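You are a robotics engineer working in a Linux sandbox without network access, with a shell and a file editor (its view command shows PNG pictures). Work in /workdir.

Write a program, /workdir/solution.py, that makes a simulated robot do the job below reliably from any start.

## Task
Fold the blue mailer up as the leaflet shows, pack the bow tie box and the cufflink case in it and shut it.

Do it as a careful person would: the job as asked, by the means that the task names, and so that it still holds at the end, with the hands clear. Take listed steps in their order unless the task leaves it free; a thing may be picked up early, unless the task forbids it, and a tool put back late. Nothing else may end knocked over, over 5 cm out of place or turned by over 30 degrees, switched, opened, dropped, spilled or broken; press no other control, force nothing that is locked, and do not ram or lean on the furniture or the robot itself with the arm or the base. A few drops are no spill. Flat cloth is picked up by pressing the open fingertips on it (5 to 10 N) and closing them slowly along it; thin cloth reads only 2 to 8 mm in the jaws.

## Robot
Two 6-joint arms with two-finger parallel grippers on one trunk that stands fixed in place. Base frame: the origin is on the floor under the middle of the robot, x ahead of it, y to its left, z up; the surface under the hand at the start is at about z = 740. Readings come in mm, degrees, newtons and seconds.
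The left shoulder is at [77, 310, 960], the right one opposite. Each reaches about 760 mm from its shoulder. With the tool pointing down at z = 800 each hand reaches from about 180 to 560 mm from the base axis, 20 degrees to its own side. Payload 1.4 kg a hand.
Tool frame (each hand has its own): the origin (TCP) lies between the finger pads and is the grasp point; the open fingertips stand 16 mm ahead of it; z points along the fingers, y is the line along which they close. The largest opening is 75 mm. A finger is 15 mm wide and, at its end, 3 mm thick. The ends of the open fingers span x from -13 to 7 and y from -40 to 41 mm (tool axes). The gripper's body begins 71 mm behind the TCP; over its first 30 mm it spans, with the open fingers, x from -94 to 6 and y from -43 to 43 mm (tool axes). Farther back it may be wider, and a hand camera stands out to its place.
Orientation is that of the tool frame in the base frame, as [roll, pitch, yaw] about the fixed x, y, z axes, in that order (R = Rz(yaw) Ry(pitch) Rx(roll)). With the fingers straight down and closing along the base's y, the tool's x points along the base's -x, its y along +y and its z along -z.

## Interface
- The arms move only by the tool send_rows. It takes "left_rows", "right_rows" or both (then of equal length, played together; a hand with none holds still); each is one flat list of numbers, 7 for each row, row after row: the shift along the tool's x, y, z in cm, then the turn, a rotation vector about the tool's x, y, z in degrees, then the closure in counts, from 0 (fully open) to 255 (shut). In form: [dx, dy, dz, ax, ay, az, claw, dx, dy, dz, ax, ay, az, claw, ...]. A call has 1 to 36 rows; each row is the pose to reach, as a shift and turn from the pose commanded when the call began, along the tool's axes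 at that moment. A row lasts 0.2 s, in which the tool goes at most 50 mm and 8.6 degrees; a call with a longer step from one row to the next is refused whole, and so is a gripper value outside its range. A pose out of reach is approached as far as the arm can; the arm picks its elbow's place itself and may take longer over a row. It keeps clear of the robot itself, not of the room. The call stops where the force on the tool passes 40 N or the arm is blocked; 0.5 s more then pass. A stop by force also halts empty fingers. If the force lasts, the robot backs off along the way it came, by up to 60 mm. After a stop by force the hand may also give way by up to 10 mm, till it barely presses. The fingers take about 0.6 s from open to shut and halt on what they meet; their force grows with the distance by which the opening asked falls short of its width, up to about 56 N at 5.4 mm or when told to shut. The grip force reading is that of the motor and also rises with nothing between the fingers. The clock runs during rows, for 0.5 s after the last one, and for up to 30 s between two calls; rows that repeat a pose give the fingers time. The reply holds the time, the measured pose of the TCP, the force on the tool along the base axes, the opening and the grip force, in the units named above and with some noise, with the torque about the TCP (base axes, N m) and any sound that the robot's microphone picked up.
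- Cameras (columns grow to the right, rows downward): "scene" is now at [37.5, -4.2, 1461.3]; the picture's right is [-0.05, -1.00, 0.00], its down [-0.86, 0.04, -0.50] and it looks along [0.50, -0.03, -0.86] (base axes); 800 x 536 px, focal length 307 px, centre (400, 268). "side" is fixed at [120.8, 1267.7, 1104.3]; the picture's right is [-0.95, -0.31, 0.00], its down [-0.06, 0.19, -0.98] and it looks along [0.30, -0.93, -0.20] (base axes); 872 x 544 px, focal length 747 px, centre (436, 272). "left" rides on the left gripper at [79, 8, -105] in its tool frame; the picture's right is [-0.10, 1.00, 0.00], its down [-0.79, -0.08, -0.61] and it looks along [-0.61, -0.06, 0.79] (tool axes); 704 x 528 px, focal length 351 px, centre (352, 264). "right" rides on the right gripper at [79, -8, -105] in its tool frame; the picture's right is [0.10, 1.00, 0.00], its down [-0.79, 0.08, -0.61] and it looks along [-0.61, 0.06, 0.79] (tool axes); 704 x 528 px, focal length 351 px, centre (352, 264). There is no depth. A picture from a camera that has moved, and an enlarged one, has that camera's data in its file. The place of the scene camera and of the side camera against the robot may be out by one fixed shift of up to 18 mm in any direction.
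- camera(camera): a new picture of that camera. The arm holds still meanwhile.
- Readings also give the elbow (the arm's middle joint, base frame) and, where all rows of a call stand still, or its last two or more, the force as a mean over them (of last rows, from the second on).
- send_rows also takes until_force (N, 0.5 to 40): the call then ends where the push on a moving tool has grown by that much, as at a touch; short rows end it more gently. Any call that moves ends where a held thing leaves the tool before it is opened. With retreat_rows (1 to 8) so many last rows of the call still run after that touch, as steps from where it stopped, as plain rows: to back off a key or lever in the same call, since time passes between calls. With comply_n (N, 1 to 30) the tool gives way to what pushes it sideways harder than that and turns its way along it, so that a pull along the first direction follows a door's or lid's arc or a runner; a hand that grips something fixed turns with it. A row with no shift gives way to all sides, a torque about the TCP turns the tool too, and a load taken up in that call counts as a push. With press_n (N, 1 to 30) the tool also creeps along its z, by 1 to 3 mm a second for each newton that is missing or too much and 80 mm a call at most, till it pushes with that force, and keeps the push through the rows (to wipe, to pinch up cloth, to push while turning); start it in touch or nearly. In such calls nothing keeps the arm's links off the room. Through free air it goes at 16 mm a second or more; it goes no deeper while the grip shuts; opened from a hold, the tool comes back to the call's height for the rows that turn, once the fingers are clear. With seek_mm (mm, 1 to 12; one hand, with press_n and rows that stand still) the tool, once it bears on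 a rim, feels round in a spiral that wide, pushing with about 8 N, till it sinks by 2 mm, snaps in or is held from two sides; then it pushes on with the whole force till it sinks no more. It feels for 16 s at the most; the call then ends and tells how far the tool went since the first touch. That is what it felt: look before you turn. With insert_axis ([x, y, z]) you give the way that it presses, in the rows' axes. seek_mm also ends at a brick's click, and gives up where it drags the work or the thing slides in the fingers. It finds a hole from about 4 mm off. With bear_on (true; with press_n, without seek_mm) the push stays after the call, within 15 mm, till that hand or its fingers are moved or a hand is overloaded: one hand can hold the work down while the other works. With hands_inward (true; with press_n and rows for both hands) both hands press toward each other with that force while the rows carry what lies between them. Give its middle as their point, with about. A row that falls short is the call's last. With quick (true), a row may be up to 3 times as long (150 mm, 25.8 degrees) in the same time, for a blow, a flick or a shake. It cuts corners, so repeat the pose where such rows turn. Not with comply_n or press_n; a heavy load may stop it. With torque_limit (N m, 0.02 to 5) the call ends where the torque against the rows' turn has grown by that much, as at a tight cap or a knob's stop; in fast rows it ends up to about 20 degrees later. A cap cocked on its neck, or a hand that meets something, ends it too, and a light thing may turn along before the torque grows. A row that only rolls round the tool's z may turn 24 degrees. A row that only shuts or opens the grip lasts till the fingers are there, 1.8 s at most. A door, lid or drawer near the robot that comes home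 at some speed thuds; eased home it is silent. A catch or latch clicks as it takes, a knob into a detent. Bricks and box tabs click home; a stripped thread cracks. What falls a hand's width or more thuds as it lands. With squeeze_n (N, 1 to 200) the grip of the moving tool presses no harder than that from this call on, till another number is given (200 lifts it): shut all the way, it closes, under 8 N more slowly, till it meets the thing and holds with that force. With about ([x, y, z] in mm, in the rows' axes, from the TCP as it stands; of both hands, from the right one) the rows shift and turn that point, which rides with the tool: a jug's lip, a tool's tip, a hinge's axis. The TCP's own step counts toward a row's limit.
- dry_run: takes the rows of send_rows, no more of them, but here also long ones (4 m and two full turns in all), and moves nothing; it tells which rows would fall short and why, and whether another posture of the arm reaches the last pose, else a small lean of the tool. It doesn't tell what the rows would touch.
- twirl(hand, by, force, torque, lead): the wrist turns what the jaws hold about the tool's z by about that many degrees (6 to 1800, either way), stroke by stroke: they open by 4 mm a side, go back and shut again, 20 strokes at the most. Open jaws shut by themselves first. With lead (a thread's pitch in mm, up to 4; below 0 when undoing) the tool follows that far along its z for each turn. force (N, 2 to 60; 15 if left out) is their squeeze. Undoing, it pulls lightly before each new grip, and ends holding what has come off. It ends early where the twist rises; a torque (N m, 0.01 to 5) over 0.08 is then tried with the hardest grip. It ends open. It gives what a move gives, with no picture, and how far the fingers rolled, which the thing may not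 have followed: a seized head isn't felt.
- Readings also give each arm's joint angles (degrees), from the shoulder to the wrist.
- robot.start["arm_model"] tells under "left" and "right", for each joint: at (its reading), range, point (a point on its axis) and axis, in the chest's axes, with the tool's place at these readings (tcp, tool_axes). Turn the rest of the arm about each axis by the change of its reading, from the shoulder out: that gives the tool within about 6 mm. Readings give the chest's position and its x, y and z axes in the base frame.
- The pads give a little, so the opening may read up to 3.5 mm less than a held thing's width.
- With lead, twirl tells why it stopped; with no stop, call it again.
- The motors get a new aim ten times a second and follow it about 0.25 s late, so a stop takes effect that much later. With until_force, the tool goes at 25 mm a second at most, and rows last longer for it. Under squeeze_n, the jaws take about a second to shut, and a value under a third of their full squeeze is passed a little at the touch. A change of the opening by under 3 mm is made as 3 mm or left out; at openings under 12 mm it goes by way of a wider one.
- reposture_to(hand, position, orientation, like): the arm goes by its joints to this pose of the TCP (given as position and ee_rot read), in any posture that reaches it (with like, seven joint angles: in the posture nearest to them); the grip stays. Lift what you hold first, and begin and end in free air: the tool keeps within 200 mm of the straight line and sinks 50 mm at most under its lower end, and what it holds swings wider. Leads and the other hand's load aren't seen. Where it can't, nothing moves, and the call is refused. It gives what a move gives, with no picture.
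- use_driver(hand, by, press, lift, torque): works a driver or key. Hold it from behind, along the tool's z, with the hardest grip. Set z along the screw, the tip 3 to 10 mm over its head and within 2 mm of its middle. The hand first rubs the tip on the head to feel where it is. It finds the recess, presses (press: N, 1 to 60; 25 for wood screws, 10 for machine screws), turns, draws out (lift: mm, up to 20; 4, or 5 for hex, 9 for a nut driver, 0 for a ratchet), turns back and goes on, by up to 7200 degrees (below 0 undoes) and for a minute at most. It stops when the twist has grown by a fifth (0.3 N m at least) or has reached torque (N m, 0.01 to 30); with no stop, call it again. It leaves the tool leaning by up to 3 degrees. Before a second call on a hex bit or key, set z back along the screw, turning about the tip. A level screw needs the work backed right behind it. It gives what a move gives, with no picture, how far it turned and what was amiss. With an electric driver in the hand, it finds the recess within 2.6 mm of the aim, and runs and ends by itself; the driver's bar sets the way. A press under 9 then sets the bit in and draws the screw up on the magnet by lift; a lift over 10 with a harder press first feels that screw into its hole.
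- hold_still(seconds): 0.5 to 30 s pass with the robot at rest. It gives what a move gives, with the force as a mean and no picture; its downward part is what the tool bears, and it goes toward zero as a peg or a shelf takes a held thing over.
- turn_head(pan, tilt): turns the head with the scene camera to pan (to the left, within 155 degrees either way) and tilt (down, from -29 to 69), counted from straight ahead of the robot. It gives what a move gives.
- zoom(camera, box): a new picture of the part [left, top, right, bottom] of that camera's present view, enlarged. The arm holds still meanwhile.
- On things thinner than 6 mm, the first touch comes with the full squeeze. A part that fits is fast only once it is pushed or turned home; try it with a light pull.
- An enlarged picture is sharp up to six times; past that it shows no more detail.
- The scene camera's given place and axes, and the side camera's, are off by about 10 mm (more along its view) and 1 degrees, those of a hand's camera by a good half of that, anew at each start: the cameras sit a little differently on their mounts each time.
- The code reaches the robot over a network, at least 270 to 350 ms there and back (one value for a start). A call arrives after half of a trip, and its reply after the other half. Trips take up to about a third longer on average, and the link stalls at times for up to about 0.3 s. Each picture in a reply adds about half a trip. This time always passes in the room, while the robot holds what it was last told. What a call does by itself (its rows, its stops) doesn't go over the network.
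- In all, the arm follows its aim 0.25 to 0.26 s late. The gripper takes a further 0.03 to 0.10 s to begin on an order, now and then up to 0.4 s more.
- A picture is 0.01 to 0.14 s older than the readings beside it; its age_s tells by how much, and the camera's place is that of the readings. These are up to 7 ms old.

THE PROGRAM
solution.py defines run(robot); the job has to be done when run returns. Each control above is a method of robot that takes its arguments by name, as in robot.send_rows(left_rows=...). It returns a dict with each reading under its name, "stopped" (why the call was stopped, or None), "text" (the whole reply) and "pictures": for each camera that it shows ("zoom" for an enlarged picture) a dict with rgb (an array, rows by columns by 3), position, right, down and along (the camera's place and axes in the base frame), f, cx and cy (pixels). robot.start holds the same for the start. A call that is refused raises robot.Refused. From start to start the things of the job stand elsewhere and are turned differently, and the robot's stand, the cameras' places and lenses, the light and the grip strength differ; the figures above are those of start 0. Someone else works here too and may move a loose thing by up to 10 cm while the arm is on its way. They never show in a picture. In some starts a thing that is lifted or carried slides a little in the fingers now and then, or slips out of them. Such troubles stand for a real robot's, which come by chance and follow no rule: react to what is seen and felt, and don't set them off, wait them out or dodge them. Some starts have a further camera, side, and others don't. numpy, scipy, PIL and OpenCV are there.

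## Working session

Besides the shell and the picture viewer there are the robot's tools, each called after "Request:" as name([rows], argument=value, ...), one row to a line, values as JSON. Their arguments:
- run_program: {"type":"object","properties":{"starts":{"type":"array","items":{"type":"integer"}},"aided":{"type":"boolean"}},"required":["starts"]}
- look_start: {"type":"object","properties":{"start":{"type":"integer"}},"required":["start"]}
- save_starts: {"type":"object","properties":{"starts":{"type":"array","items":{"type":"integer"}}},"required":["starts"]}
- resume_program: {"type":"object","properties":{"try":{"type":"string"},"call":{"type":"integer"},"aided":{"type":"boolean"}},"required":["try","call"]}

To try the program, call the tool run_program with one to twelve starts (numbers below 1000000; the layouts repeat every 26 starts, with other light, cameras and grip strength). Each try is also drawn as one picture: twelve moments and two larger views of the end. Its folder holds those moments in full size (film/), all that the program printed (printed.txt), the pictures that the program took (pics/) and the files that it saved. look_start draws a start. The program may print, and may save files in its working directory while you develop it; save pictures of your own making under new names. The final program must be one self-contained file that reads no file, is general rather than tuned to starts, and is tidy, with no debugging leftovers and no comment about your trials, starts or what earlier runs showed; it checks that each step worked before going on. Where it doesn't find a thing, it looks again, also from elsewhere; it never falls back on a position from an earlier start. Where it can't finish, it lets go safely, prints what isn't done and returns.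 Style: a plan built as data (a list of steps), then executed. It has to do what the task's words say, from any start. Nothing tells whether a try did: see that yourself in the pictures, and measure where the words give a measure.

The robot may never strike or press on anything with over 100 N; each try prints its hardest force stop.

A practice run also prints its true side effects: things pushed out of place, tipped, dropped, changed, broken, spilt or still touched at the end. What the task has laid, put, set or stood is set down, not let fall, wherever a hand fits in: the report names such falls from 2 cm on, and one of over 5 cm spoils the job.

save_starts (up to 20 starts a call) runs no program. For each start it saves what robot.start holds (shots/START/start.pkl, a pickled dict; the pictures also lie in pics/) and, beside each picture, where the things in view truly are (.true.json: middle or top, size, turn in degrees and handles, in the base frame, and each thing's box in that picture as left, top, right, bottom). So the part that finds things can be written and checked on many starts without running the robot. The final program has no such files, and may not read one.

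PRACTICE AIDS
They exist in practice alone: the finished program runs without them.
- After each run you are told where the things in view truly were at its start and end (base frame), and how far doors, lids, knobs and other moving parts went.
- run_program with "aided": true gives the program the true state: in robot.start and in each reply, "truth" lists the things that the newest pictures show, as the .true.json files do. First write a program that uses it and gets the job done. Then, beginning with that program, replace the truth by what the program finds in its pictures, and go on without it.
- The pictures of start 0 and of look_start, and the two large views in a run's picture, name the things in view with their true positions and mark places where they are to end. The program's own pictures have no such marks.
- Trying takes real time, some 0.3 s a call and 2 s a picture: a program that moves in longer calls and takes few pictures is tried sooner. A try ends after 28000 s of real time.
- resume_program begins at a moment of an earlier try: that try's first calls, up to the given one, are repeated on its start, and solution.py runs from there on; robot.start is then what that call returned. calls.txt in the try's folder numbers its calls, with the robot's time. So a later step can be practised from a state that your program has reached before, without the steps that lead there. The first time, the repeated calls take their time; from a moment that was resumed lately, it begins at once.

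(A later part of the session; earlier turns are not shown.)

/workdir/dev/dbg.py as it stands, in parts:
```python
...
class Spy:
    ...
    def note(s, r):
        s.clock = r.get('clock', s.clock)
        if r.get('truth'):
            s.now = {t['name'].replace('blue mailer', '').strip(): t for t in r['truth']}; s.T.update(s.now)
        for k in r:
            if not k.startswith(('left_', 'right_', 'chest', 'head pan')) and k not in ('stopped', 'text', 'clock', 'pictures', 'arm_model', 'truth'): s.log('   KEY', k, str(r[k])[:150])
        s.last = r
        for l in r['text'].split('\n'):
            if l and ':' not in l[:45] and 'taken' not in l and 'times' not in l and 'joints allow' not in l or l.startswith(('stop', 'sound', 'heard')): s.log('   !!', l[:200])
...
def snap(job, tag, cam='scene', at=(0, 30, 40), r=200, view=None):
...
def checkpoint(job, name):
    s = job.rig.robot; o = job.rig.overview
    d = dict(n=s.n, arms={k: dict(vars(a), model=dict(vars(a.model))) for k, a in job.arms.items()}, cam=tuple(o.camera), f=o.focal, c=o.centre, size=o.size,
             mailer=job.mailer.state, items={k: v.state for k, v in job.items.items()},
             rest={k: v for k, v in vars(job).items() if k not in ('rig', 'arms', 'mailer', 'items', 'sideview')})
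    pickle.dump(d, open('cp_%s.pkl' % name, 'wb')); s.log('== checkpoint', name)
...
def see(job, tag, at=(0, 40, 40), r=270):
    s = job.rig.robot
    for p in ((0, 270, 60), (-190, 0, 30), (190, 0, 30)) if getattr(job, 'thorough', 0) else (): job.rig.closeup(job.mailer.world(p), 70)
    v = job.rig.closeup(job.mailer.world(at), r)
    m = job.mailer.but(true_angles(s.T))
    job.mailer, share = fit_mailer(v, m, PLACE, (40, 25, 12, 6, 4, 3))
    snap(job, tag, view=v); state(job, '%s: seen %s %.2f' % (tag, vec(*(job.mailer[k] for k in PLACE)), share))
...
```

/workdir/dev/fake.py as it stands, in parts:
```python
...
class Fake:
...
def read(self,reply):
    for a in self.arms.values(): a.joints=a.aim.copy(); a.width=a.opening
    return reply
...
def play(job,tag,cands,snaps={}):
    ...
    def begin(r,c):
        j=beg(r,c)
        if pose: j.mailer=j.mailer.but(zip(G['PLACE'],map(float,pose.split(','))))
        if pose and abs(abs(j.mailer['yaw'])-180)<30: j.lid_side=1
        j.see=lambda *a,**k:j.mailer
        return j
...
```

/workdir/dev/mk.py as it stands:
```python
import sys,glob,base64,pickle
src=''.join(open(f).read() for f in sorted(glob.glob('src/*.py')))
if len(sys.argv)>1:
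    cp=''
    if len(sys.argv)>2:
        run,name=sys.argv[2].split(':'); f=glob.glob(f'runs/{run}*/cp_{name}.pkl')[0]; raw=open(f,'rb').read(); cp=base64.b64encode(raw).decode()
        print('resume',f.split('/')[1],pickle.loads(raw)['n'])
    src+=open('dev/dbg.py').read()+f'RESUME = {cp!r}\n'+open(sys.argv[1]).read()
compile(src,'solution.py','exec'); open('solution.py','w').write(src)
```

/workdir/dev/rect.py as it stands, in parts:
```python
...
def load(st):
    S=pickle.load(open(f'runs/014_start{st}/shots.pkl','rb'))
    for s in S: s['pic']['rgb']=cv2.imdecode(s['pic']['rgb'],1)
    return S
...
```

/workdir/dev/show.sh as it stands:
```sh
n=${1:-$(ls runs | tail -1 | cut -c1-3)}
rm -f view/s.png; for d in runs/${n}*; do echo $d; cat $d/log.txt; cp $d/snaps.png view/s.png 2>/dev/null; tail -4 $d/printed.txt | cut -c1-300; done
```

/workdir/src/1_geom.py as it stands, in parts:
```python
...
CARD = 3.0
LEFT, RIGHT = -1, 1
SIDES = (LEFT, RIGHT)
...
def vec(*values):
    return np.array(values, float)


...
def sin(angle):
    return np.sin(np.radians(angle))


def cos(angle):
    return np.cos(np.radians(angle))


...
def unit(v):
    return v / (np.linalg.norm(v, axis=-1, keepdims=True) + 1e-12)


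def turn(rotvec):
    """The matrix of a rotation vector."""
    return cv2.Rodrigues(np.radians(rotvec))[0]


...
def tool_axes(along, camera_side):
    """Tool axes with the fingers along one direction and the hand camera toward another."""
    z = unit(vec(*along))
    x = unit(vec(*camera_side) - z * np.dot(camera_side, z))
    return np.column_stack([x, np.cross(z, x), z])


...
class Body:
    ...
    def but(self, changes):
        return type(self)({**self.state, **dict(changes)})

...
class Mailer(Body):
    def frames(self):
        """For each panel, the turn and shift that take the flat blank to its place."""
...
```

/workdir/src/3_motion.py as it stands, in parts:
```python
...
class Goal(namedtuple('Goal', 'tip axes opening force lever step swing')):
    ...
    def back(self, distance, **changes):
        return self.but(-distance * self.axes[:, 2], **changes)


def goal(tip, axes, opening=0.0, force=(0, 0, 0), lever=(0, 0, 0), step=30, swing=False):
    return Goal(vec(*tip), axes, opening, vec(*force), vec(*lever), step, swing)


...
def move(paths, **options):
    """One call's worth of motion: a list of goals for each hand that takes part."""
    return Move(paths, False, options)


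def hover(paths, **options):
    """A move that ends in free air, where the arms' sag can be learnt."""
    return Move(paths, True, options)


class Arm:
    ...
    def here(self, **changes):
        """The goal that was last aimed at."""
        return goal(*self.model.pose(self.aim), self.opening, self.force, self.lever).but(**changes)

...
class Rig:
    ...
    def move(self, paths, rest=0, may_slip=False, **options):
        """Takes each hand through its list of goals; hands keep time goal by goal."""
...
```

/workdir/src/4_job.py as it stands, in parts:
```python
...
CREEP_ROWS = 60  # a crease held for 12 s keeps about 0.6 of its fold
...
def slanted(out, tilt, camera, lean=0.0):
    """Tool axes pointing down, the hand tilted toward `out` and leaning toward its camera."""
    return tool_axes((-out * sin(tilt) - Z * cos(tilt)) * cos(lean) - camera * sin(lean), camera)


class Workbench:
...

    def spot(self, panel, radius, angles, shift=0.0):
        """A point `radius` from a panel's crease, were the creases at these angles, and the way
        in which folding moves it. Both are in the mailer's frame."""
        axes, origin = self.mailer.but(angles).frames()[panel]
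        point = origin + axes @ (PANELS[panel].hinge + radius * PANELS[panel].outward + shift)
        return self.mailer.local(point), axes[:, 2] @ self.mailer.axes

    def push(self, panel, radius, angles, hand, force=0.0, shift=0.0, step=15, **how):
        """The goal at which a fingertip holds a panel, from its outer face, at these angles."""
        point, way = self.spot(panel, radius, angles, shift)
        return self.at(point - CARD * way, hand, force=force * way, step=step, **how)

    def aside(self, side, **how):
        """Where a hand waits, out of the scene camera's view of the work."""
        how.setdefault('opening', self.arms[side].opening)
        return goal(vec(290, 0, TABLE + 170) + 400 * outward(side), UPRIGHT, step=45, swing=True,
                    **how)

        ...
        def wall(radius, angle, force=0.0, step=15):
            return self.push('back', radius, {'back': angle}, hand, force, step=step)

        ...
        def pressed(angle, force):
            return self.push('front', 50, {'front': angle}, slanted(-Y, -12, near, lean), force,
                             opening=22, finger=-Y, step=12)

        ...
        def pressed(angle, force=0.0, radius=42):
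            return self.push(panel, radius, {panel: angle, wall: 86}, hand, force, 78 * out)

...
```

View /workdir/view/s.png

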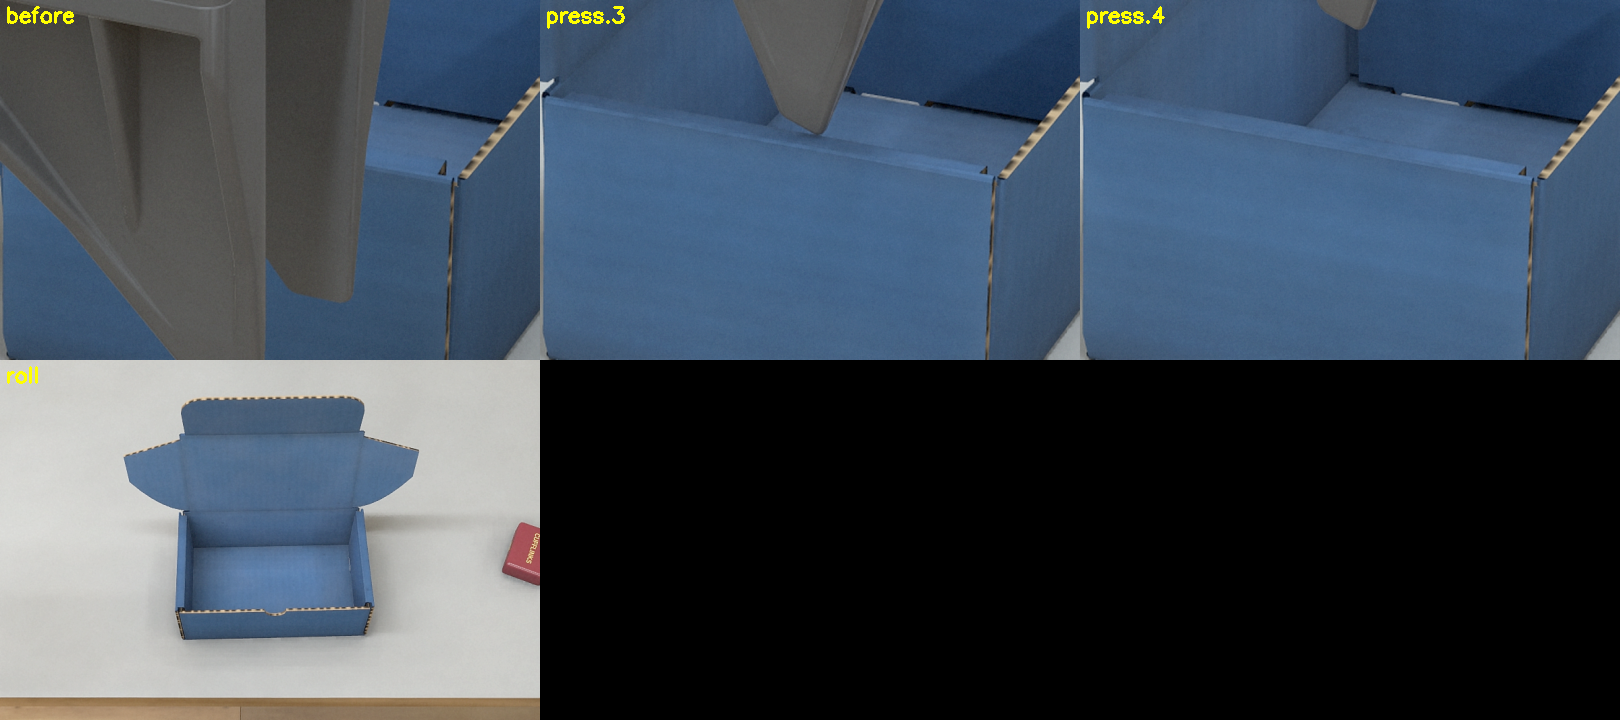

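```bash
cd /workdir
python3 - <<'E'
import json,glob
f=glob.glob('/workdir/shots/4/pics/*scene*.true.json')+glob.glob('/workdir/shots/4/*scene*.true.json')
d=json.load(open(f[0]))
for t in (d if isinstance(d,list) else d.get('things',d)):
    if 'inside' in t['name'] or 'box' in t['name'] or 'case' in t['name'] or t['name']=='blue mailer': print(t)
E
sed -i "s/if not k.startswith(('left_', 'right_', 'chest', 'head pan')) and k not in/if not k.startswith(('left', 'right', 'chest', 'head pan', 'taken', 'heard')) and 'times' not in k and k not in/" dev/dbg.py
cat src/2_vision.py
```

```text
{'name': 'blue mailer', 'centre': [447.0, 2.0, 741.0], 'size': [196.0, 118.0, 3.0], 'yaw': 38.0, 'tilt': 0, 'foot_top_z': [740.0, 743.0], 'box': [351, 245, 431, 319]}
{'name': 'bow tie box', 'centre': [533.0, 450.0, 749.0], 'size': [110.0, 50.0, 19.0], 'yaw': 56.0, 'tilt': 0, 'foot_top_z': [740.0, 759.0], 'box': [204, 237, 249, 271]}
{'name': 'blue mailer inside', 'top': [444.0, 5.0, 743.0], 'size': [152.0, 91.0], 'yaw': 38.0}
{'name': 'cufflink case', 'centre': [506.0, -296.0, 751.0], 'size': [66.0, 46.0, 22.0], 'yaw': 116.0, 'tilt': 0, 'foot_top_z': [740.0, 762.0], 'box': [483, 245, 513, 269]}


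# ---------------------------------------------------------------- pictures

Camera = namedtuple('Camera', 'place axes')
Edges = namedtuple('Edges', 'points tangents outward')


def camera_of(picture):
    axes = np.column_stack([picture[key] for key in ('right', 'down', 'along')])
    return Camera(np.array(picture['position'], float), Rotation.from_matrix(axes).as_matrix())


def nudged(camera, change, pivot=None):
    """The camera shifted by change[:3] and turned by change[3:] about the pivot."""
    pivot = camera.place if pivot is None else pivot
    spin = turn(change[3:])
    return Camera(pivot + spin @ (camera.place - pivot) + change[:3], spin @ camera.axes)


class View:
    """A picture with the camera that took it, and its colour maps."""

    def __init__(self, picture, camera=None):
        self.rgb = np.asarray(picture['rgb'])
        self.camera = camera or camera_of(picture)
        self.focal = picture['f']
        self.centre = vec(picture['cx'], picture['cy']) - 0.5
        self.size = np.array(self.rgb.shape[1::-1])
        red, green, blue = cv2.split(cv2.GaussianBlur(self.rgb.astype(np.float32), (0, 0), 0.8))
        total = red + green + blue + 30
        self.blue, self.red = (blue - red) / total, (red - green) / total
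        self.light = np.log(total)

    def project(self, points, camera=None):
        camera = camera or self.camera
        local = (points - camera.place) @ camera.axes
        return self.centre + self.focal * local[..., :2] / np.maximum(local[..., 2:], 1)

    def shows(self, pixels):
        return np.all((pixels > 3) & (pixels < self.size - 4), axis=-1)

    @staticmethod
    def sample(image, pixels, mode='nearest'):
        return map_coordinates(image, [pixels[..., 1], pixels[..., 0]], order=1, mode=mode)

    def from_above(self, image, xs, ys, height):
        """One of the maps, resampled on a level grid: rows along x, columns along y."""
        x, y = np.meshgrid(xs, ys, indexing='ij')
        grid = np.stack([x, y, np.full_like(x, TABLE + height)], -1)
        return self.sample(image, self.project(grid), 'constant').astype(np.float32)

    def normals(self, edges, camera=None):
        """Where edge points fall in the picture, and their outward normals there."""
        pixels = self.project(edges.points, camera)
        tangents = unit(self.project(edges.points + edges.tangents, camera) - pixels)
        normals = tangents[:, ::-1] * vec(1, -1)
        outward = self.project(edges.points + edges.outward, camera) - pixels
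        return pixels, normals * np.where(np.sum(normals * outward, 1) < 0, -1, 1)[:, None]

    def match(self, edges, reach, contrast, camera=None):
        """Searches across each edge point for the picture's edge.

        Returns the pixels found, the normals, and which points have found one.
        """
        pixels, normals = self.normals(edges, camera)
        steps = np.arange(-reach - 1, reach + 1.1, 0.5)
        line = pixels[:, None] + steps[:, None] * normals[:, None]

        def drop(image):
            values = self.sample(image, line)
            return values[:, :-4] - values[:, 4:]

        strength, steps = contrast(self, drop), steps[2:-2]
        best = np.argmax(strength * np.exp(-0.7 * (steps / reach) ** 2), 1)
        best = np.clip(best, 1, len(steps) - 2)
        before, peak, after = (strength[np.arange(len(best)), best + k] for k in (-1, 0, 1))
        fine = 0.25 * (before - after) / np.minimum(before - 2 * peak + after, -1e-6)
        found = pixels + (steps[best] + np.clip(fine, -0.5, 0.5))[:, None] * normals
        return found, normals, (peak > 1) & self.shows(pixels)


def blue_ends(view, drop):
    """Edge contrast (1 is just enough) where blue card gives way to something else."""
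    return drop(view.blue) / 0.05


def outline_points(outline, spacing):
    """Points round a counter-clockwise outline, with their tangents and outward normals."""
    rows = []
    for a, b in zip(outline, np.roll(outline, -1, 0)):
        count, (du, dv) = int(np.linalg.norm(b - a) / spacing), unit(b - a)
        rows += [(*(a + (b - a) * (k + 0.5) / count), 0, du, dv, 0, dv, -du, 0)
                 for k in range(count)]
    return Edges(*np.split(np.array(rows), 3, axis=1))


def within(outline, points, margin=0.0):
    """Which points lie in a convex, counter-clockwise outline."""
    inward = unit(np.roll(outline, -1, 0) - outline)[:, ::-1] * vec(-1, 1)
    return np.all(points[:, :2] @ inward.T - np.sum(outline * inward, 1) > -margin, axis=1)


def blank_outline():
    """The rim of the flat blank's upper face."""
    parts = [outline_points(panel.outline, 4) for panel in PANELS.values()]
    points, tangents, outward = (np.vstack(column) for column in zip(*parts))
    free = np.linalg.norm(points - vec(0, -126, 0), axis=1) > 14
    for panel in PANELS.values():
        free &= ~within(panel.outline, points + 6 * outward, 1)
    return Edges(points[free] + CARD * Z, tangents[free], outward[free])


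BLANK = blank_outline()


def placed(edges, body):
    return Edges(body.world(edges.points), edges.tangents @ body.axes.T,
                 edges.outward @ body.axes.T)


def find_table_edge(view):
    """The x of the table's wooden near edge; a hidden edge lies under the robot."""
    xs, ys = np.arange(190., 400, 2), np.arange(-450., 450, 5)
    wood = (view.from_above(view.blue, xs, ys, 0) < -0.09) & \
           (view.from_above(view.red, xs, ys, 0) > 0.04)
    rows = xs[wood.mean(1) > 0.3]
    return rows.max() if len(rows) else 150.0


def search_blank(view):
    """The flat blank's rough place, by matching its shape at every turn."""
    cell = 5.0
    xs, ys = np.arange(-100, 1050, cell), np.arange(-720, 720, cell)
    blue = (view.from_above(view.blue, xs, ys, CARD) > 0.1).astype(np.float32)
    half, best = 64, (0.0, None)
    for yaw in range(-180, 180, 3):
        shape = np.zeros((2 * half + 1, 2 * half + 1), np.float32)
        for panel in PANELS.values():
            corners = (panel.outline @ turn(yaw * Z)[:2, :2].T)[:, ::-1] / cell + half
            cv2.fillConvexPoly(shape, np.round(corners).astype(np.int32), 1)
        rim = cv2.dilate(shape, np.ones((7, 7))) - shape
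        score = cv2.matchTemplate(blue, (shape - rim) / shape.sum(), cv2.TM_CCORR)
        _, top, _, (column, row) = cv2.minMaxLoc(score)
        if top > best[0]:
            best = top, Mailer({'x': xs[row + half], 'y': ys[column + half], 'yaw': yaw})
    if best[0] < 0.6:
        raise Setback('the flat mailer is not in view')
    return best[1]


def fit_rigid(view, body, edges, contrast, reaches):
    """A rigid thing's exact place, and the share of its edges that the picture bears out."""
    x = start = vec(*(body[key] for key in PLACE))
    for reach in reaches:
        found, normals, ok = view.match(placed(edges, body), reach, contrast)

        def residuals(values):
            points = body.but(zip(PLACE, values)).world(edges.points[ok])
            return np.sum((view.project(points) - found[ok]) * normals[ok], 1)

        x = solve(residuals, x, start, vec(30, 30, 15), max(reach / 4, 0.8))
        body = body.but(zip(PLACE, x))
    return body, np.sum(np.abs(residuals(x)) < reaches[-1] / 2) / len(ok)


def panel_rims():
    """Each panel's rim in the flat blank, without the thumb notch, and which points are cut."""
    rims = {}
    for name, panel in PANELS.items():
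        rim = outline_points(panel.outline, 5)
        kept = np.linalg.norm(rim.points - vec(0, -126, 0), axis=1) > 14
        cut = ~np.any([within(other.outline, rim.points + 0.5 * rim.outward, 0.1)
                       for other in PANELS.values()], 0)
        rims[name] = Edges(*(column[kept] for column in rim)), cut[kept]
    return rims


RIMS = panel_rims()
CUT = np.concatenate([cut for _, cut in RIMS.values()])
OWNER = np.concatenate([np.full(len(cut), k) for k, (_, cut) in enumerate(RIMS.values())])


def mailer_rim(mailer, eye):
    """The rims of those faces of all panels that are turned toward the eye."""
    parts = []
    for name, (axes, origin) in mailer.frames().items():
        points, tangents, outward = RIMS[name][0]
        face = CARD * Z * ((eye - origin) @ axes[:, 2] > CARD / 2)
        parts.append((origin + (points + face) @ axes.T, tangents @ axes.T, outward @ axes.T))
    return Edges(*(np.vstack(column) for column in zip(*parts)))


def card_on_rays(mailer, eye, points):
    """Whether other card lies before each rim point, and whether any lies behind it."""
    before, behind = np.zeros((2, len(points)), bool)
    for k, (name, (axes, origin)) in enumerate(mailer.frames().items()):
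        start, rays = (eye - origin) @ axes, (points - eye) @ axes
        share = (CARD / 2 - start[2]) / np.where(np.abs(rays[:, 2]) < 1e-6, 1e-6, rays[:, 2])
        hit = within(PANELS[name].outline, start + share[:, None] * rays, 1) & (OWNER != k)
        before |= hit & (share < 0.997)
        behind |= hit & (share >= 0.997)
    return before, behind


def fit_mailer(view, mailer, keys, reaches):
    """Refines the given parts of the mailer's state; also tells the share of rim borne out."""
    eye = view.camera.place
    x = start = vec(*(mailer[key] for key in keys))
    sigma = vec(*(30 if key in ('x', 'y') else 15 for key in keys))
    for reach in reaches:
        rim = mailer_rim(mailer, eye)
        before, behind = card_on_rays(mailer, eye, rim.points + 3 * rim.outward)
        used = ~before & (CUT | ~behind) & view.shows(view.project(rim.points))
        inner = behind[used, None]

        def contrast(view, drop):
            return np.maximum(blue_ends(view, drop), inner * np.abs(drop(view.light)) / 0.08)

        found, normals, ok = view.match(Edges(*(column[used] for column in rim)), reach, contrast)

        def residuals(values):
            points = mailer_rim(mailer.but(zip(keys, values)), eye).points[used]
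            return np.sum((view.project(points) - found) * normals, 1)[ok]

        x = solve(residuals, x, start, sigma, max(reach / 4, 0.8), 2)
        mailer = mailer.but(zip(keys, x))
    return mailer, np.sum(np.abs(residuals(x)) < reaches[-1] / 2) / len(ok)


def red_ends(view, drop):
    return drop(view.red) / 0.05


def cream_ends(view, drop):
    return drop(view.light) / 0.08 - drop(view.blue) / 0.04


Item = namedtuple('Item', 'name size contrast red_area')
BOW_TIE = Item('bow tie box', vec(110, 50, 19), cream_ends, (120, 1500))
CUFFLINKS = Item('cufflink case', vec(64, 43.5, 21.5), red_ends, (1500, 7000))
ITEMS = (BOW_TIE, CUFFLINKS)


def red_patches(view, item, near_edge):
    """The middles of the red patches on the table that could belong to the item."""
    cell = 2.0
    xs, ys = np.arange(near_edge - 10, near_edge + 540, cell), np.arange(-680, 680, cell)
    red, blue = (view.from_above(image, xs, ys, item.size[2]) for image in (view.red, view.blue))
    mask = ((red > 0.09) & (red > -0.65 * blue)).astype(np.uint8)
    mask = cv2.morphologyEx(mask, cv2.MORPH_CLOSE, np.ones((5, 5)))
    _, _, stats, middles = cv2.connectedComponentsWithStats(mask)
    return [vec(xs[0] + cell * row, ys[0] + cell * column, TABLE + item.size[2])
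            for area, (column, row) in zip(stats[1:, cv2.CC_STAT_AREA] * cell ** 2, middles[1:])
            if item.red_area[0] < area < item.red_area[1]]


def fit_item(view, item, near, base=0.0):
    """The item's place near a point, and how well the picture bears it out."""
    corners = np.array([[1, -1], [1, 1], [-1, 1], [-1, -1]]) * item.size[:2] / 2
    points, tangents, outward = outline_points(corners, 3)
    straight = np.linalg.norm(points[:, None, :2] - corners, axis=2).min(1) > 6
    per_mm = view.focal / np.linalg.norm(near - view.camera.place)
    fits = []
    for yaw in range(0, 180, 15):
        body = Body({'x': near[0], 'y': near[1], 'yaw': yaw})
        facing = outward @ body.local(view.camera.place) > 0
        heights = np.where(facing & (item is CUFFLINKS), 3, item.size[2] - 1) + base
        edges = Edges(*(a[straight] for a in (points + heights[:, None] * Z, tangents, outward)))
        fits.append(fit_rigid(view, body, edges, item.contrast, per_mm * vec(14, 8, 4, 3)))
    return max(fits, key=lambda fit: fit[1])


Sighting = namedtuple('Sighting', 'view camera points found normals')


def sight_blank(view, mailer, camera, pivot, reaches):
    """Pairs the blank's rim with its pixels in a view whose camera is only roughly known."""
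    edges, change = placed(BLANK, mailer), np.zeros(6)
    for reach in reaches:
        found, normals, ok = view.match(edges, reach, blue_ends, nudged(camera, change, pivot))

        def residuals(values):
            pixels = view.project(edges.points, nudged(camera, values, pivot))
            return np.sum((pixels - found) * normals, 1)[ok]

        change = solve(residuals, change, 0, vec(15, 15, 15, 4, 4, 4), max(reach / 4, 0.7), 4)
    ok[ok] = np.abs(residuals(change)) < 1.2
    return Sighting(view, nudged(camera, change, pivot), BLANK.points[ok], found[ok], normals[ok])


def find_fingertips(views, expected):
    """The pixels of the open fingers' apexes, dark against the brightest background seen."""
    backdrop = np.max([view.rgb[..., 2] for view in views], 0).astype(np.float32)
    backdrop = cv2.GaussianBlur(backdrop, (0, 0), 0.8)
    apexes = []
    for column, row in np.round(expected).astype(int):
        left, top = column - 45, row - 40
        patch = cv2.resize(backdrop[top:top + 90, left:left + 90], None, fx=4, fy=4)
        level = (np.percentile(patch[240:], 10) + np.percentile(patch[:60], 10)) / 2
        _, labels, stats, _ = cv2.connectedComponentsWithStats((patch < level).astype(np.uint8))
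        rows, columns = np.nonzero(labels == 1 + np.argmax(stats[1:, cv2.CC_STAT_AREA]))
        apex = vec(columns[rows < rows.min() + 10].mean(), rows.min())
        apexes.append((apex + 0.5) / 4 - 0.5 + (left, top))
    return np.array(apexes)


# ---------------------------------------------------------------- calibration

FINGER_APEXES = np.array([[5, -38.5, 0], [5, 38.5, 0]])


class Kinematics:
    """One arm with its errors: joint zeros, the base's place and the hand camera's mount."""

    SPREAD = vec(1.5, 0.7, 0.7, 3, 2, 4, 15, 15, 4, 0.4, 0.4, 0.4, 6, 5, 6, 0.6, 0.6, 0.6)

    def __init__(self, side, errors=np.zeros(18)):
        self.side = side
        self.zeros, self.shift, self.tilt = errors[:6], errors[6:9], turn(errors[9:12])
        self.mount_error = errors[12:]

    def pose(self, joints):
        tip, axes, _ = forward(self.side, joints + self.zeros)
        base = shoulder(self.side)
        return base + self.shift + self.tilt @ (tip - base), self.tilt @ axes

    def joints(self, tip, axes):
        base = shoulder(self.side)
        joints = inverse(self.side, base + (tip - base - self.shift) @ self.tilt,
                         self.tilt.T @ axes)
        return None if joints is None else joints - self.zeros

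    def camera(self, joints, mount):
        tip, axes = self.pose(joints)
        mount = nudged(mount, self.mount_error)
        return Camera(tip + axes @ mount.place, axes @ mount.axes)


Snapshot = namedtuple('Snapshot', 'view joints mount')


def calibrate_arm(side, snapshots, mailer):
    """An arm's errors from its hand camera's pictures of the flat blank and the open fingers."""
    first = snapshots[0]
    apexes = find_fingertips([shot.view for shot in snapshots],
                             first.view.project(FINGER_APEXES, first.mount))
    errors = np.zeros(18)
    for reaches in ((40, 30, 20, 14, 8, 5, 4), (30, 15, 8, 4), (8, 4, 3)):
        arm = Kinematics(side, errors)
        sightings = [sight_blank(shot.view, mailer, arm.camera(shot.joints, shot.mount),
                                 arm.pose(shot.joints)[0], reaches) for shot in snapshots]

        def misses(values):
            arm = Kinematics(side, values)
            return [np.sum((seen.view.project(mailer.world(seen.points),
                                              arm.camera(shot.joints, shot.mount))
                            - seen.found) * seen.normals, 1)
                    for shot, seen in zip(snapshots, sightings)]

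        def residuals(values):
            fingers = first.view.project(FINGER_APEXES, nudged(first.mount, values[12:])) - apexes
            return np.concatenate(misses(values) + [fingers.ravel()] * 150)

        for scale in (40, 15, 6):
            errors = solve(residuals, errors, 0, Kinematics.SPREAD, scale)
    good = sum(len(miss) > 50 and np.median(np.abs(miss)) < 2.5 for miss in misses(errors))
    if good < 4:
        raise Setback('the hand camera pictures do not agree with each other')
    return Kinematics(side, errors)
```

```bash
cd /workdir && python3 - <<'E'
s=open('src/4_job.py').read()
s=s.replace('''    def spot(self, panel''','''    def on(self, panel, angles, point, hand, **how):
        """A goal given on the flat blank, carried along by a panel at these angles."""
        axes, origin = self.mailer.but(angles).frames()[panel]
        return goal(origin + axes @ point, axes @ hand, **how)

    def spot(self, panel''')
s+='''
    def seat_tabs(self, side, inset, lean):
        """Presses on a rolled side wall from above."""
        top = self.at(vec(side * (92 - inset), -6, 71), slanted(-Y, 8, side * X, lean), step=8)
        return [hover({side: [top.but(70 * Z, step=45, swing=True), top.but(12 * Z, step=30)]}),
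                move({side: [top, top.but(force=-17 * Z)]}, rest=4),
                move({side: [top, top.but(60 * Z, step=30)]})]

    def fold_wings(self, lean, end=42):
        """Twists both wings forward at once and draws the lid down by them, into the box."""
        def held(side, wing, lid, slant=lean, **how):
            hand = tool_axes(-Y * cos(slant) - side * X * sin(slant), side * X)
            return self.on(('wing', side), {('wing', side): wing, 'lid': lid},
                           vec(side * 130, 200, CARD / 2), hand, **{'step': 14, **how})

        def both(path, kind=move, **options):
            return kind({side: path(side) for side in SIDES}, **options)

        def start(side, **how):
            return held(side, self.mailer['wing', side], self.mailer['lid'], **how)

        def last(side, **how):
            return held(side, 92, end, lean - 8, **how)

        return [
            both(lambda s: [start(s, opening=50).back(90, step=45, swing=True),
                            start(s, opening=50).back(40, step=30)], hover),
            both(lambda s: [start(s, opening=50), start(s, opening=20), start(s), start(s), start(s)]),
            both(lambda s: [held(s, wing, 0) for wing in np.linspace(self.mailer['wing', s], 96, 9)]),
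            both(lambda s: [held(s, 96 - 4 * share, end * share, lean - 8 * share)
                            for share in np.linspace(0, 1, 7)], rest=5),
            both(lambda s: [last(s, opening=20)] * 2 + [last(s, opening=20).back(45, step=20)])]

    def backstop(self, side):
        """The goal at which a fingertip stands behind the back wall."""
        return self.at(vec(0, 64.5, 56), slanted(Y, 22, side * X, 30), step=10)

    def tuck_goal(self, side, lid, tuck, radius, force, lean, step=12):
        tilt = np.interp(lid + tuck, (60, 170), (10, 55))
        point, _ = self.spot('tuck', radius, {'lid': lid, 'tuck': tuck})
        hinge, _ = self.spot('lid', 0, {})
        return self.push('tuck', radius, {'lid': lid, 'tuck': tuck}, slanted(-Y, tilt, side * X, lean),
                         step=step).but(force=self.mailer.axes @ unit(hinge - point) * force)

    def bend_tuck(self, side, lean):
        lid, tuck = self.mailer['lid'], self.mailer['tuck']
        start = self.tuck_goal(side, lid, tuck - 14, 52, 0, lean)
        return [hover({side: [start.but(60 * Z, step=45, swing=True), start.but(8 * Z, step=30)]}),
                move({side: [start] + [self.tuck_goal(side, lid, angle, 52, 4, lean)
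                                       for angle in np.linspace(tuck + 5, 105, 9)]}, rest=3),
                move({side: [self.tuck_goal(side, lid, angle, 52, force, lean)
                             for angle, force in ((90, 2), (70, 1), (50, 0), (30, 0))]})]

    def tuck_in(self, side, lean):
        lid, tuck = self.mailer['lid'], self.mailer['tuck']
        start = self.tuck_goal(side, lid, tuck - 20, 32, 0, lean)
        end = self.tuck_goal(side, 70, 108, 32, 7, lean)
        return [hover({side: [start.back(50, step=45, swing=True), start.back(5, step=30)]}),
                move({side: [start] + [self.tuck_goal(side, lid, angle, 32, (angle - tuck) / 7, lean)
                                       for angle in np.linspace(tuck + 5, 114, 6)]}),
                move({side: [self.tuck_goal(side, angle, 112, 32, 7, lean) for angle in (50, 58, 65)] + [end]}),
                move({side: [end.but(force=np.zeros(3)), end.but(self.mailer.axes @ vec(0, -30, 10), force=np.zeros(3))]})]

    def press_lid(self, side, lean):
        def pressed(angle, force=0.0):
            return self.push('lid', 100, {'lid': angle}, slanted(-Y, 10, side * X, lean), force, step=10)

        start = pressed(self.mailer['lid'] - 8)
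        return [hover({side: [start.but(60 * Z, step=45, swing=True), start.but(5 * Z, step=30)]}),
                move({side: [pressed(angle, 4) for angle in np.linspace(self.mailer['lid'], 92, 4)]
                      + [pressed(92, 8)]}, rest=CREEP_ROWS),
                move({side: [pressed(90), pressed(80), pressed(80).but(50 * Z, step=30)]})]
'''
open('src/4_job.py','w').write(s)
E
cat > dev/x.py <<'E'
def run(robot):
    j=begin(robot,Workbench); log=j.rig.robot.log
    def away(): j.rig.play(hover({s:[j.aside(s)] for s in SIDES}))
    for side in SIDES:
        play(j,'seat',[j.seat_tabs(side,0,l) for l in (5,10)]); away()
    see(j,'seated',r=230); checkpoint(j,'box')
    at=('side',(0,10,100),150)
    play(j,'wings',[j.fold_wings(l) for l in (45,40,50)],{1:at,2:at,3:at})
    away(); see(j,'wings',r=230); snap(j,'after',*at); checkpoint(j,'wings')
E
python3 dev/mk.py dev/x.py 038:side1 && python3 dev/fake.py '' 400,0,-90 440,20,-85
```

```text
resume 038_start4 147
   wings [0, 0, 0]
NONE FEASIBLE wings
UNREACHABLE ('play', 747, 'right') [ 512. -194.  940.] [-0.1  0.8 -0.6] [ -3.  59.  30. 103.  39. -92.]
 ok, sim time 43
   wings [0, 0, 0]
     stand 4 -1 2 [341.  85. 852.]
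     stand 4 1 2 [341. -85. 852.]
NONE FEASIBLE wings
UNREACHABLE ('play', 747, 'right') [ 475. -199.  940.] [-0.1  0.8 -0.6] [ -4.  42.  61.  88.  39. -90.]
400,0,-90 ok, sim time 43
   wings [0, 0, 0]
NONE FEASIBLE wings
UNREACHABLE ('play', 747, 'right') [ 532. -172.  940.] [-0.1  0.8 -0.6] None
440,20,-85 ok, sim time 45
```

```bash
cd /workdir && python3 - <<'E'
s=open('src/4_job.py').read()
a=s.index("        def start(side, **how):"); b=s.index("    def backstop")
s=s[:a]+'''        def start(side, **how):
            tip = held(side, self.mailer['wing', side], self.mailer['lid']).tip
            return held(side, 20, 6, **how)._replace(tip=tip)

        def last(side, **how):
            return held(side, 92, end, lean - 8, opening=20, **how)

        return [
            both(lambda s: [start(s, opening=50).back(65, step=45, swing=True),
                            start(s, opening=50).back(35, step=30)], hover),
            both(lambda s: [start(s, opening=50), held(s, 8, 3, opening=25)._replace(axes=start(s).axes)]
                 + [held(s, 20, 6)] * 3),
            both(lambda s: [held(s, wing, 6) for wing in np.linspace(28, 96, 8)]),
            both(lambda s: [held(s, 96 - 4 * share, 6 + (end - 6) * share, lean - 8 * share)
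                            for share in np.linspace(0, 1, 7)], rest=5),
            both(lambda s: [last(s), last(s), last(s).back(33),
                            last(s, step=30).back(33).but(self.mailer.axes @ (80 * s * X) + 10 * Z)])]

'''+s[b:]
open('src/4_job.py','w').write(s)
E
python3 dev/mk.py dev/x.py 038:side1 && python3 dev/fake.py '' 400,0,-90 415,20,-85 415,-20,-85
```

```text
resume 038_start4 147
   wings [1, 1, 0]
 ok, sim time 42
   wings [0, 1, 0]
400,0,-90 ok, sim time 42
   wings [0, 1, 0]
415,20,-85 ok, sim time 43
   wings [0, 1, 0]
415,-20,-85 ok, sim time 42
```

Request:
resume_program(try="038_start4", call=147, aided=true)

```text
start 4: the program ran to its end; ended at 431 s after 21 calls; force stops 0; side effects: none; picture: runs/040_start4/film.png
truly, at the start (base frame, mm): blue mailer middle [447.0, 2.0, 741.0], turned 38.0 degrees; bow tie box middle [533.0, 450.0, 749.0], turned 56.0 degrees; blue mailer inside top [444.0, 5.0, 743.0], turned 38.0 degrees; cufflink case middle [506.0, -296.0, 751.0], turned 116.0 degrees; blue mailer tuck flap middle [282.0, 217.0, 741.0], turned to -0.0 degrees (shut 90.0, open 0.0); blue mailer right lid wing middle [423.0, 216.0, 741.0], turned to 0.0 degrees (shut 90.0, open 0.0); blue mailer left front ear middle [406.0, -144.0, 741.0], turned to -0.0 degrees (shut 90.0, open 0.0); blue mailer left inner wall middle [284.0, -123.0, 741.0], turned to -0.0 degrees (shut 90.0, open 0.0); blue mailer lid middle [335.0, 148.0, 741.0], turned to -0.0 degrees (shut 90.0, open 0.0)
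truly, at the end (base frame, mm): blue mailer middle [435.0, -11.0, 741.0], turned -88.0 degrees; bow tie box middle [533.0, 450.0, 749.0], turned 56.0 degrees; blue mailer inside top [439.0, -11.0, 743.0], turned -88.0 degrees; cufflink case middle [473.0, -305.0, 751.0], turned 156.0 degrees; blue mailer left lid wing middle [455.0, 92.0, 859.0], turned to 52.2 degrees (shut 90.0, open 0.0); blue mailer right lid wing middle [462.0, -113.0, 859.0], turned to 52.3 degrees (shut 90.0, open 0.0); blue mailer left wall top middle [431.0, 84.0, 809.0], turned to 86.0 degrees (shut 90.0, open 0.0); blue mailer right wall top middle [438.0, -107.0, 809.0], turned to 85.4 degrees (shut 90.0, open 0.0); blue mailer right front ear middle [405.0, -108.0, 774.0], turned to 89.5 degrees (shut 90.0, open 0.0); blue mailer left front ear middle [399.0, 82.0, 774.0], turned to 89.5 degrees (shut 90.0, open 0.0); blue mailer left outer wall middle [431.0, 87.0, 775.0], turned to 89.6 degrees (shut 90.0, open 0.0); blue mailer right outer wall middle [438.0, -110.0, 775.0], turned to 89.6 degrees (shut 90.0, open 0.0); blue mailer left inner wall middle [432.0, 80.0, 776.0], turned to 93.4 degrees (shut 90.0, open 0.0); blue mailer right inner wall middle [438.0, -103.0, 776.0], turned to 94.0 degrees (shut 90.0, open 0.0); blue mailer tuck flap middle [447.0, -11.0, 945.0], turned to 16.3 degrees (shut 90.0, open 0.0); blue mailer front wall middle [376.0, -14.0, 775.0], turned to 89.4 degrees (shut 90.0, open 0.0)
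truly, parts that move: blue mailer tuck flap turns from 90 (shut) to 0 (open) degrees: -0 at the start, -0 to 16.3 on the way, 16.3 at the end; blue mailer right lid wing turns from 90 (shut) to 0 (open) degrees: 0 at the start, 0 to 95.7 on the way, 52.3 at the end; blue mailer left front ear turns from 90 (shut) to 0 (open) degrees: -0 at the start, -0 to 89.5 on the way, 89.5 at the end; blue mailer left inner wall turns from 90 (shut) to 0 (open) degrees: -0 at the start, -0 to 99.6 on the way, 93.4 at the end; blue mailer lid turns from 90 (shut) to 0 (open) degrees: -0 at the start, -1 to 33.1 on the way, 13.8 at the end; blue mailer left wall top turns from 90 (shut) to 0 (open) degrees: 79.7 at the start, 79.7 to 86 on the way, 86 at the end; blue mailer left lid wing turns from 90 (shut) to 0 (open) degrees: 0.3 at the start, 0.3 to 95.5 on the way, 52.2 at the end; blue mailer right wall top turns from 90 (shut) to 0 (open) degrees: 77.4 at the start, 77.4 to 85.4 on the way, 85.4 at the end
```

```bash
cd /workdir && sh dev/show.sh
```

```text
runs/040_start4
149/390s    !! heard: click, click
149/390s seat(0).1 l tip[-92.   -7.6  68.2] F[-0.4 -1.8 18.5] w0.0 bw=87 fw=88 lfe=90 liw=93 low=90 lwt=86 L=-1 rfe=90 riw=101 rwt=78 tf=15 M[429.0, -10.0, 742.0] y-88 t0
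150/392s seat(0).2 l tip[-90.9  -3.5 130.6] F[-1.8 -1.9 -3.1] w0.0 bw=87 fw=88 lfe=90 liw=93 low=90 lwt=86 L=-1 riw=101 rwt=78 tf=15 M[429.0, -10.0, 741.0] y-88 t0
153/402s    !! heard: click, click
153/402s seat(0).1 r tip[91.  -8.4 70.1] F[-1.2  0.2 19.4] w0.0 bw=89 fw=89 lfe=90 liw=93 lwt=86 L=-1 rfe=90 riw=94 row=90 rwt=85 tf=16 M[429.0, -10.0, 741.0] y-88 t0
154/404s seat(0).2 r tip[ 91.3  -5.6 130.6] F[ 0.8 -2.  -1.7] w0.0 bw=89 fw=89 liw=93 lwt=86 L=-1 rfe=90 riw=94 row=90 rwt=85 tf=16 M[429.0, -10.0, 741.0] y-88 t0
156/407s seated: seen [430.2   2.  -87.9] 0.72 fw=89 lfe=90 liw=93 low=90 lwt=86 rfe=90 riw=94 row=90 rwt=85 tf=16 M[429.0, -10.0, 741.0] y-88 t0
156/407s == checkpoint box
158/414s wings(1).1 r tip[128.8  40.3 140.5] F[0.4 4.2 0.1] w2.1 l tip[-125.5   40.8  141.6] F[-0.   6.9  0.3] w2.1 lfe=90 liw=93 lLw=20 low=90 lwt=86 L=4 rfe=90 riw=94 rLw=20 row=90 rwt=85 tf=16 M[433.0, -10.0, 742.0] y-88 t0
161/419s wings(1).2 r tip[ 83.3  10.9 137.3] F[ 2.5 -0.8  0.4] w2.1 l tip[-81.7  12.4 139.1] F[-5.7 -2.8  0.5] w2.1 liw=93 lLw=96 low=90 lwt=86 L=4 rbe=90 rfe=90 riw=94 rLw=96 row=90 rwt=85 tf=16 M[433.0, -11.0, 742.0] y-88 t0
163/423s wings(1).3 r tip[ 86.5 -17.1 104.6] F[0.2 0.7 3.6] w2.1 l tip[-83.7 -16.5 106.6] F[ 0.  -0.1  5.8] w2.1 lfe=90 liw=93 lLw=93 low=90 lwt=86 L=33 rbe=90 rfe=90 riw=94 rLw=93 row=90 rwt=85 M[435.0, -11.0, 741.0] y-88 t0
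165/426s wings(1).4 r tip[166.  -52.9 116.8] F[-3.3  2.2 -4.6] w20.1 l tip[-163.6  -52.8  116.3] F[ 4.3  1.2 -3.9] w20.1 fw=89 lfe=90 liw=93 lLw=52 low=90 lwt=86 L=14 rfe=90 riw=94 rLw=52 row=90 rwt=85 M[435.0, -11.0, 741.0] y-88 t0
167/429s wings: seen [435.5   0.2 -87.7] 0.49 fw=89 lfe=90 liw=93 lLw=52 low=90 lwt=86 rfe=90 riw=94 rLw=52 row=90 rwt=85 tf=16 M[435.0, -11.0, 741.0] y-88 t0
168/429s == checkpoint wings
```

View /workdir/view/s.png

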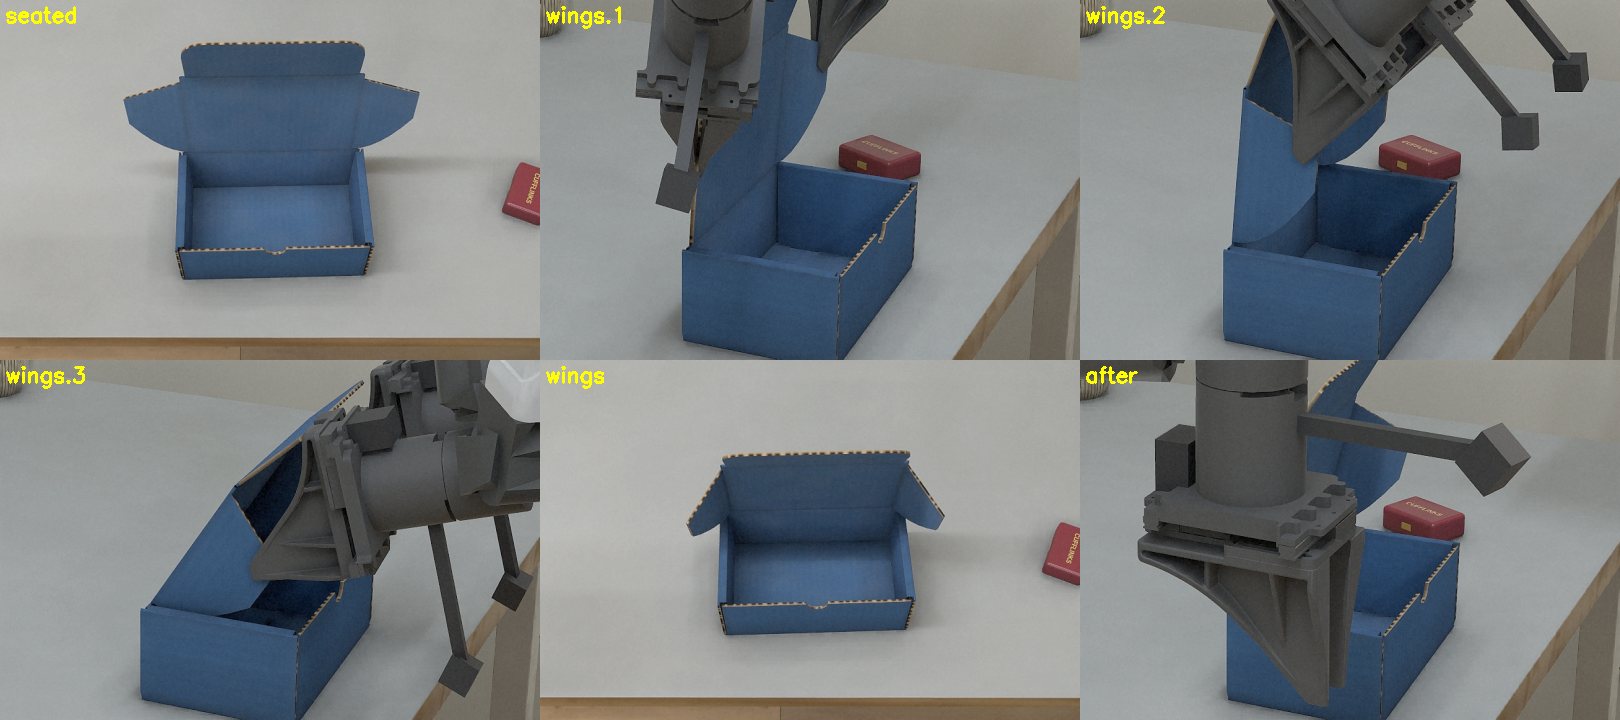

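```bash
cd /workdir && python3 - <<'E'
s=open('src/4_job.py').read()
b=s.index("    def backstop")
s=s[:b]+'''    def draw_lid(self, lean, end=56):
        """Presses both wings in from the sides and draws the lid down by them, into the box."""
        def pressed(side, wing, lid, force=0.0, step=10):
            hand = turn(10 * side * Z) @ slanted(side * X, 58, -Y, lean)
            return self.push(('wing', side), 30, {('wing', side): wing, 'lid': lid}, hand, force,
                             200 * Y, step)

        def both(path, kind=move, **options):
            return kind({side: path(side, self.mailer.axes @ (side * X)) for side in SIDES}, **options)

        def start(side):
            return pressed(side, self.mailer['wing', side] - 22, lid)

        lid = self.mailer['lid']
        return [
            both(lambda s, away: [start(s).but(70 * away + 40 * Z, step=45, swing=True),
                                  start(s).but(30 * away, step=30)], hover),
            both(lambda s, _: [start(s)] + [pressed(s, wing, lid, (wing - 45) / 14)
                                            for wing in np.linspace(self.mailer['wing', s] + 8, 97, 5)]),
            both(lambda s, _: [pressed(s, 96, angle, 3.5) for angle in np.linspace(lid, end, 7)],
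                 rest=CREEP_ROWS),
            both(lambda s, away: [pressed(s, 85, end), pressed(s, 85, end).but(12 * away)], rest=5),
            both(lambda s, away: [pressed(s, 85, end).but(60 * away + 20 * Z, step=30)])]

'''+s[b:]
open('src/4_job.py','w').write(s)
E
cat > dev/x.py <<'E'
def run(robot):
    j=begin(robot,Workbench); log=j.rig.robot.log
    def away(): j.rig.play(hover({s:[j.aside(s)] for s in SIDES}))
    at=('side',(0,10,100),150)
    play(j,'draw',[j.draw_lid(l) for l in (10,15,20)],{1:at,2:at,3:at})
    away(); see(j,'drawn',r=230); checkpoint(j,'drawn')
    stop=j.backstop(LEFT); back=j.mailer.axes@Y
    play(j,'stop',[[hover({LEFT:[stop.but(25*back+60*Z,step=45,swing=True),stop.but(15*back,step=30)]}),move({LEFT:[stop]})]])
    play(j,'bend',[j.bend_tuck(RIGHT,l) for l in (20,10,30)],{1:at,2:at})
    j.rig.play(hover({RIGHT:[j.arms[RIGHT].here().but(40*Z),j.aside(RIGHT)]})); see(j,'bent',r=230);  checkpoint(j,'bent')
E
python3 dev/mk.py dev/x.py 040:wings && python3 dev/fake.py '' 400,0,-90
```

```text
resume 040_start4 168
   stop [0]
NONE FEASIBLE stop
UNREACHABLE ('play', 747, 'left') [525.   4. 856.] [-0.3 -0.5 -0.8] None
   bend [0, 0, 1]
 ok, sim time 56
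   stop [0]
NONE FEASIBLE stop
UNREACHABLE ('play', 747, 'left') [490.   0. 856.] [-0.3 -0.5 -0.8] None
   bend [1, 0, 1]
400,0,-90 ok, sim time 56
```

```bash
cd /workdir && python3 - <<'E'
s=open('src/4_job.py').read()
s=s.replace('''    def backstop(self, side):
        """The goal at which a fingertip stands behind the back wall."""
        return self.at(vec(0, 64.5, 56), slanted(Y, 22, side * X, 30), step=10)
''','''    def backstop(self, side, tilt):
        """The goal at which a fingertip stands behind the back wall."""
        return self.at(vec(0, 65 + 14 * sin(tilt), 54), slanted(-Y, tilt, side * X, 30), step=10)
''')
open('src/4_job.py','w').write(s)
s=open('dev/x.py').read()
s=s.replace('''    stop=j.backstop(LEFT); back=j.mailer.axes@Y
    play(j,'stop',[[hover({LEFT:[stop.but(25*back+60*Z,step=45,swing=True),stop.but(15*back,step=30)]}),move({LEFT:[stop]})]])
''','''    back=j.mailer.axes@Y
    play(j,'stop',[[hover({LEFT:[stop.but(10*back+j.mailer.axes@(-120*X)+50*Z,step=45,swing=True),stop.but(10*back,step=30)]}),move({LEFT:[stop]})] for stop in [j.backstop(LEFT,t) for t in (0,6,12,18)]])
''')
s=s.replace("    at=('side',(0,10,100),150)\n","    at=('side',(0,10,100),150)\n    if not hasattr(robot,'hold_still') or type(robot).__name__=='Fake': j.mailer=j.mailer.but({'lid':50})\n")
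open('dev/x.py','w').write(s)
E
python3 dev/mk.py dev/x.py 040:wings && python3 dev/fake.py '' 400,0,-90 415,0,-90
```

```text
resume 040_start4 168
 ok, sim time 48
400,0,-90 ok, sim time 47
415,0,-90 ok, sim time 47
```

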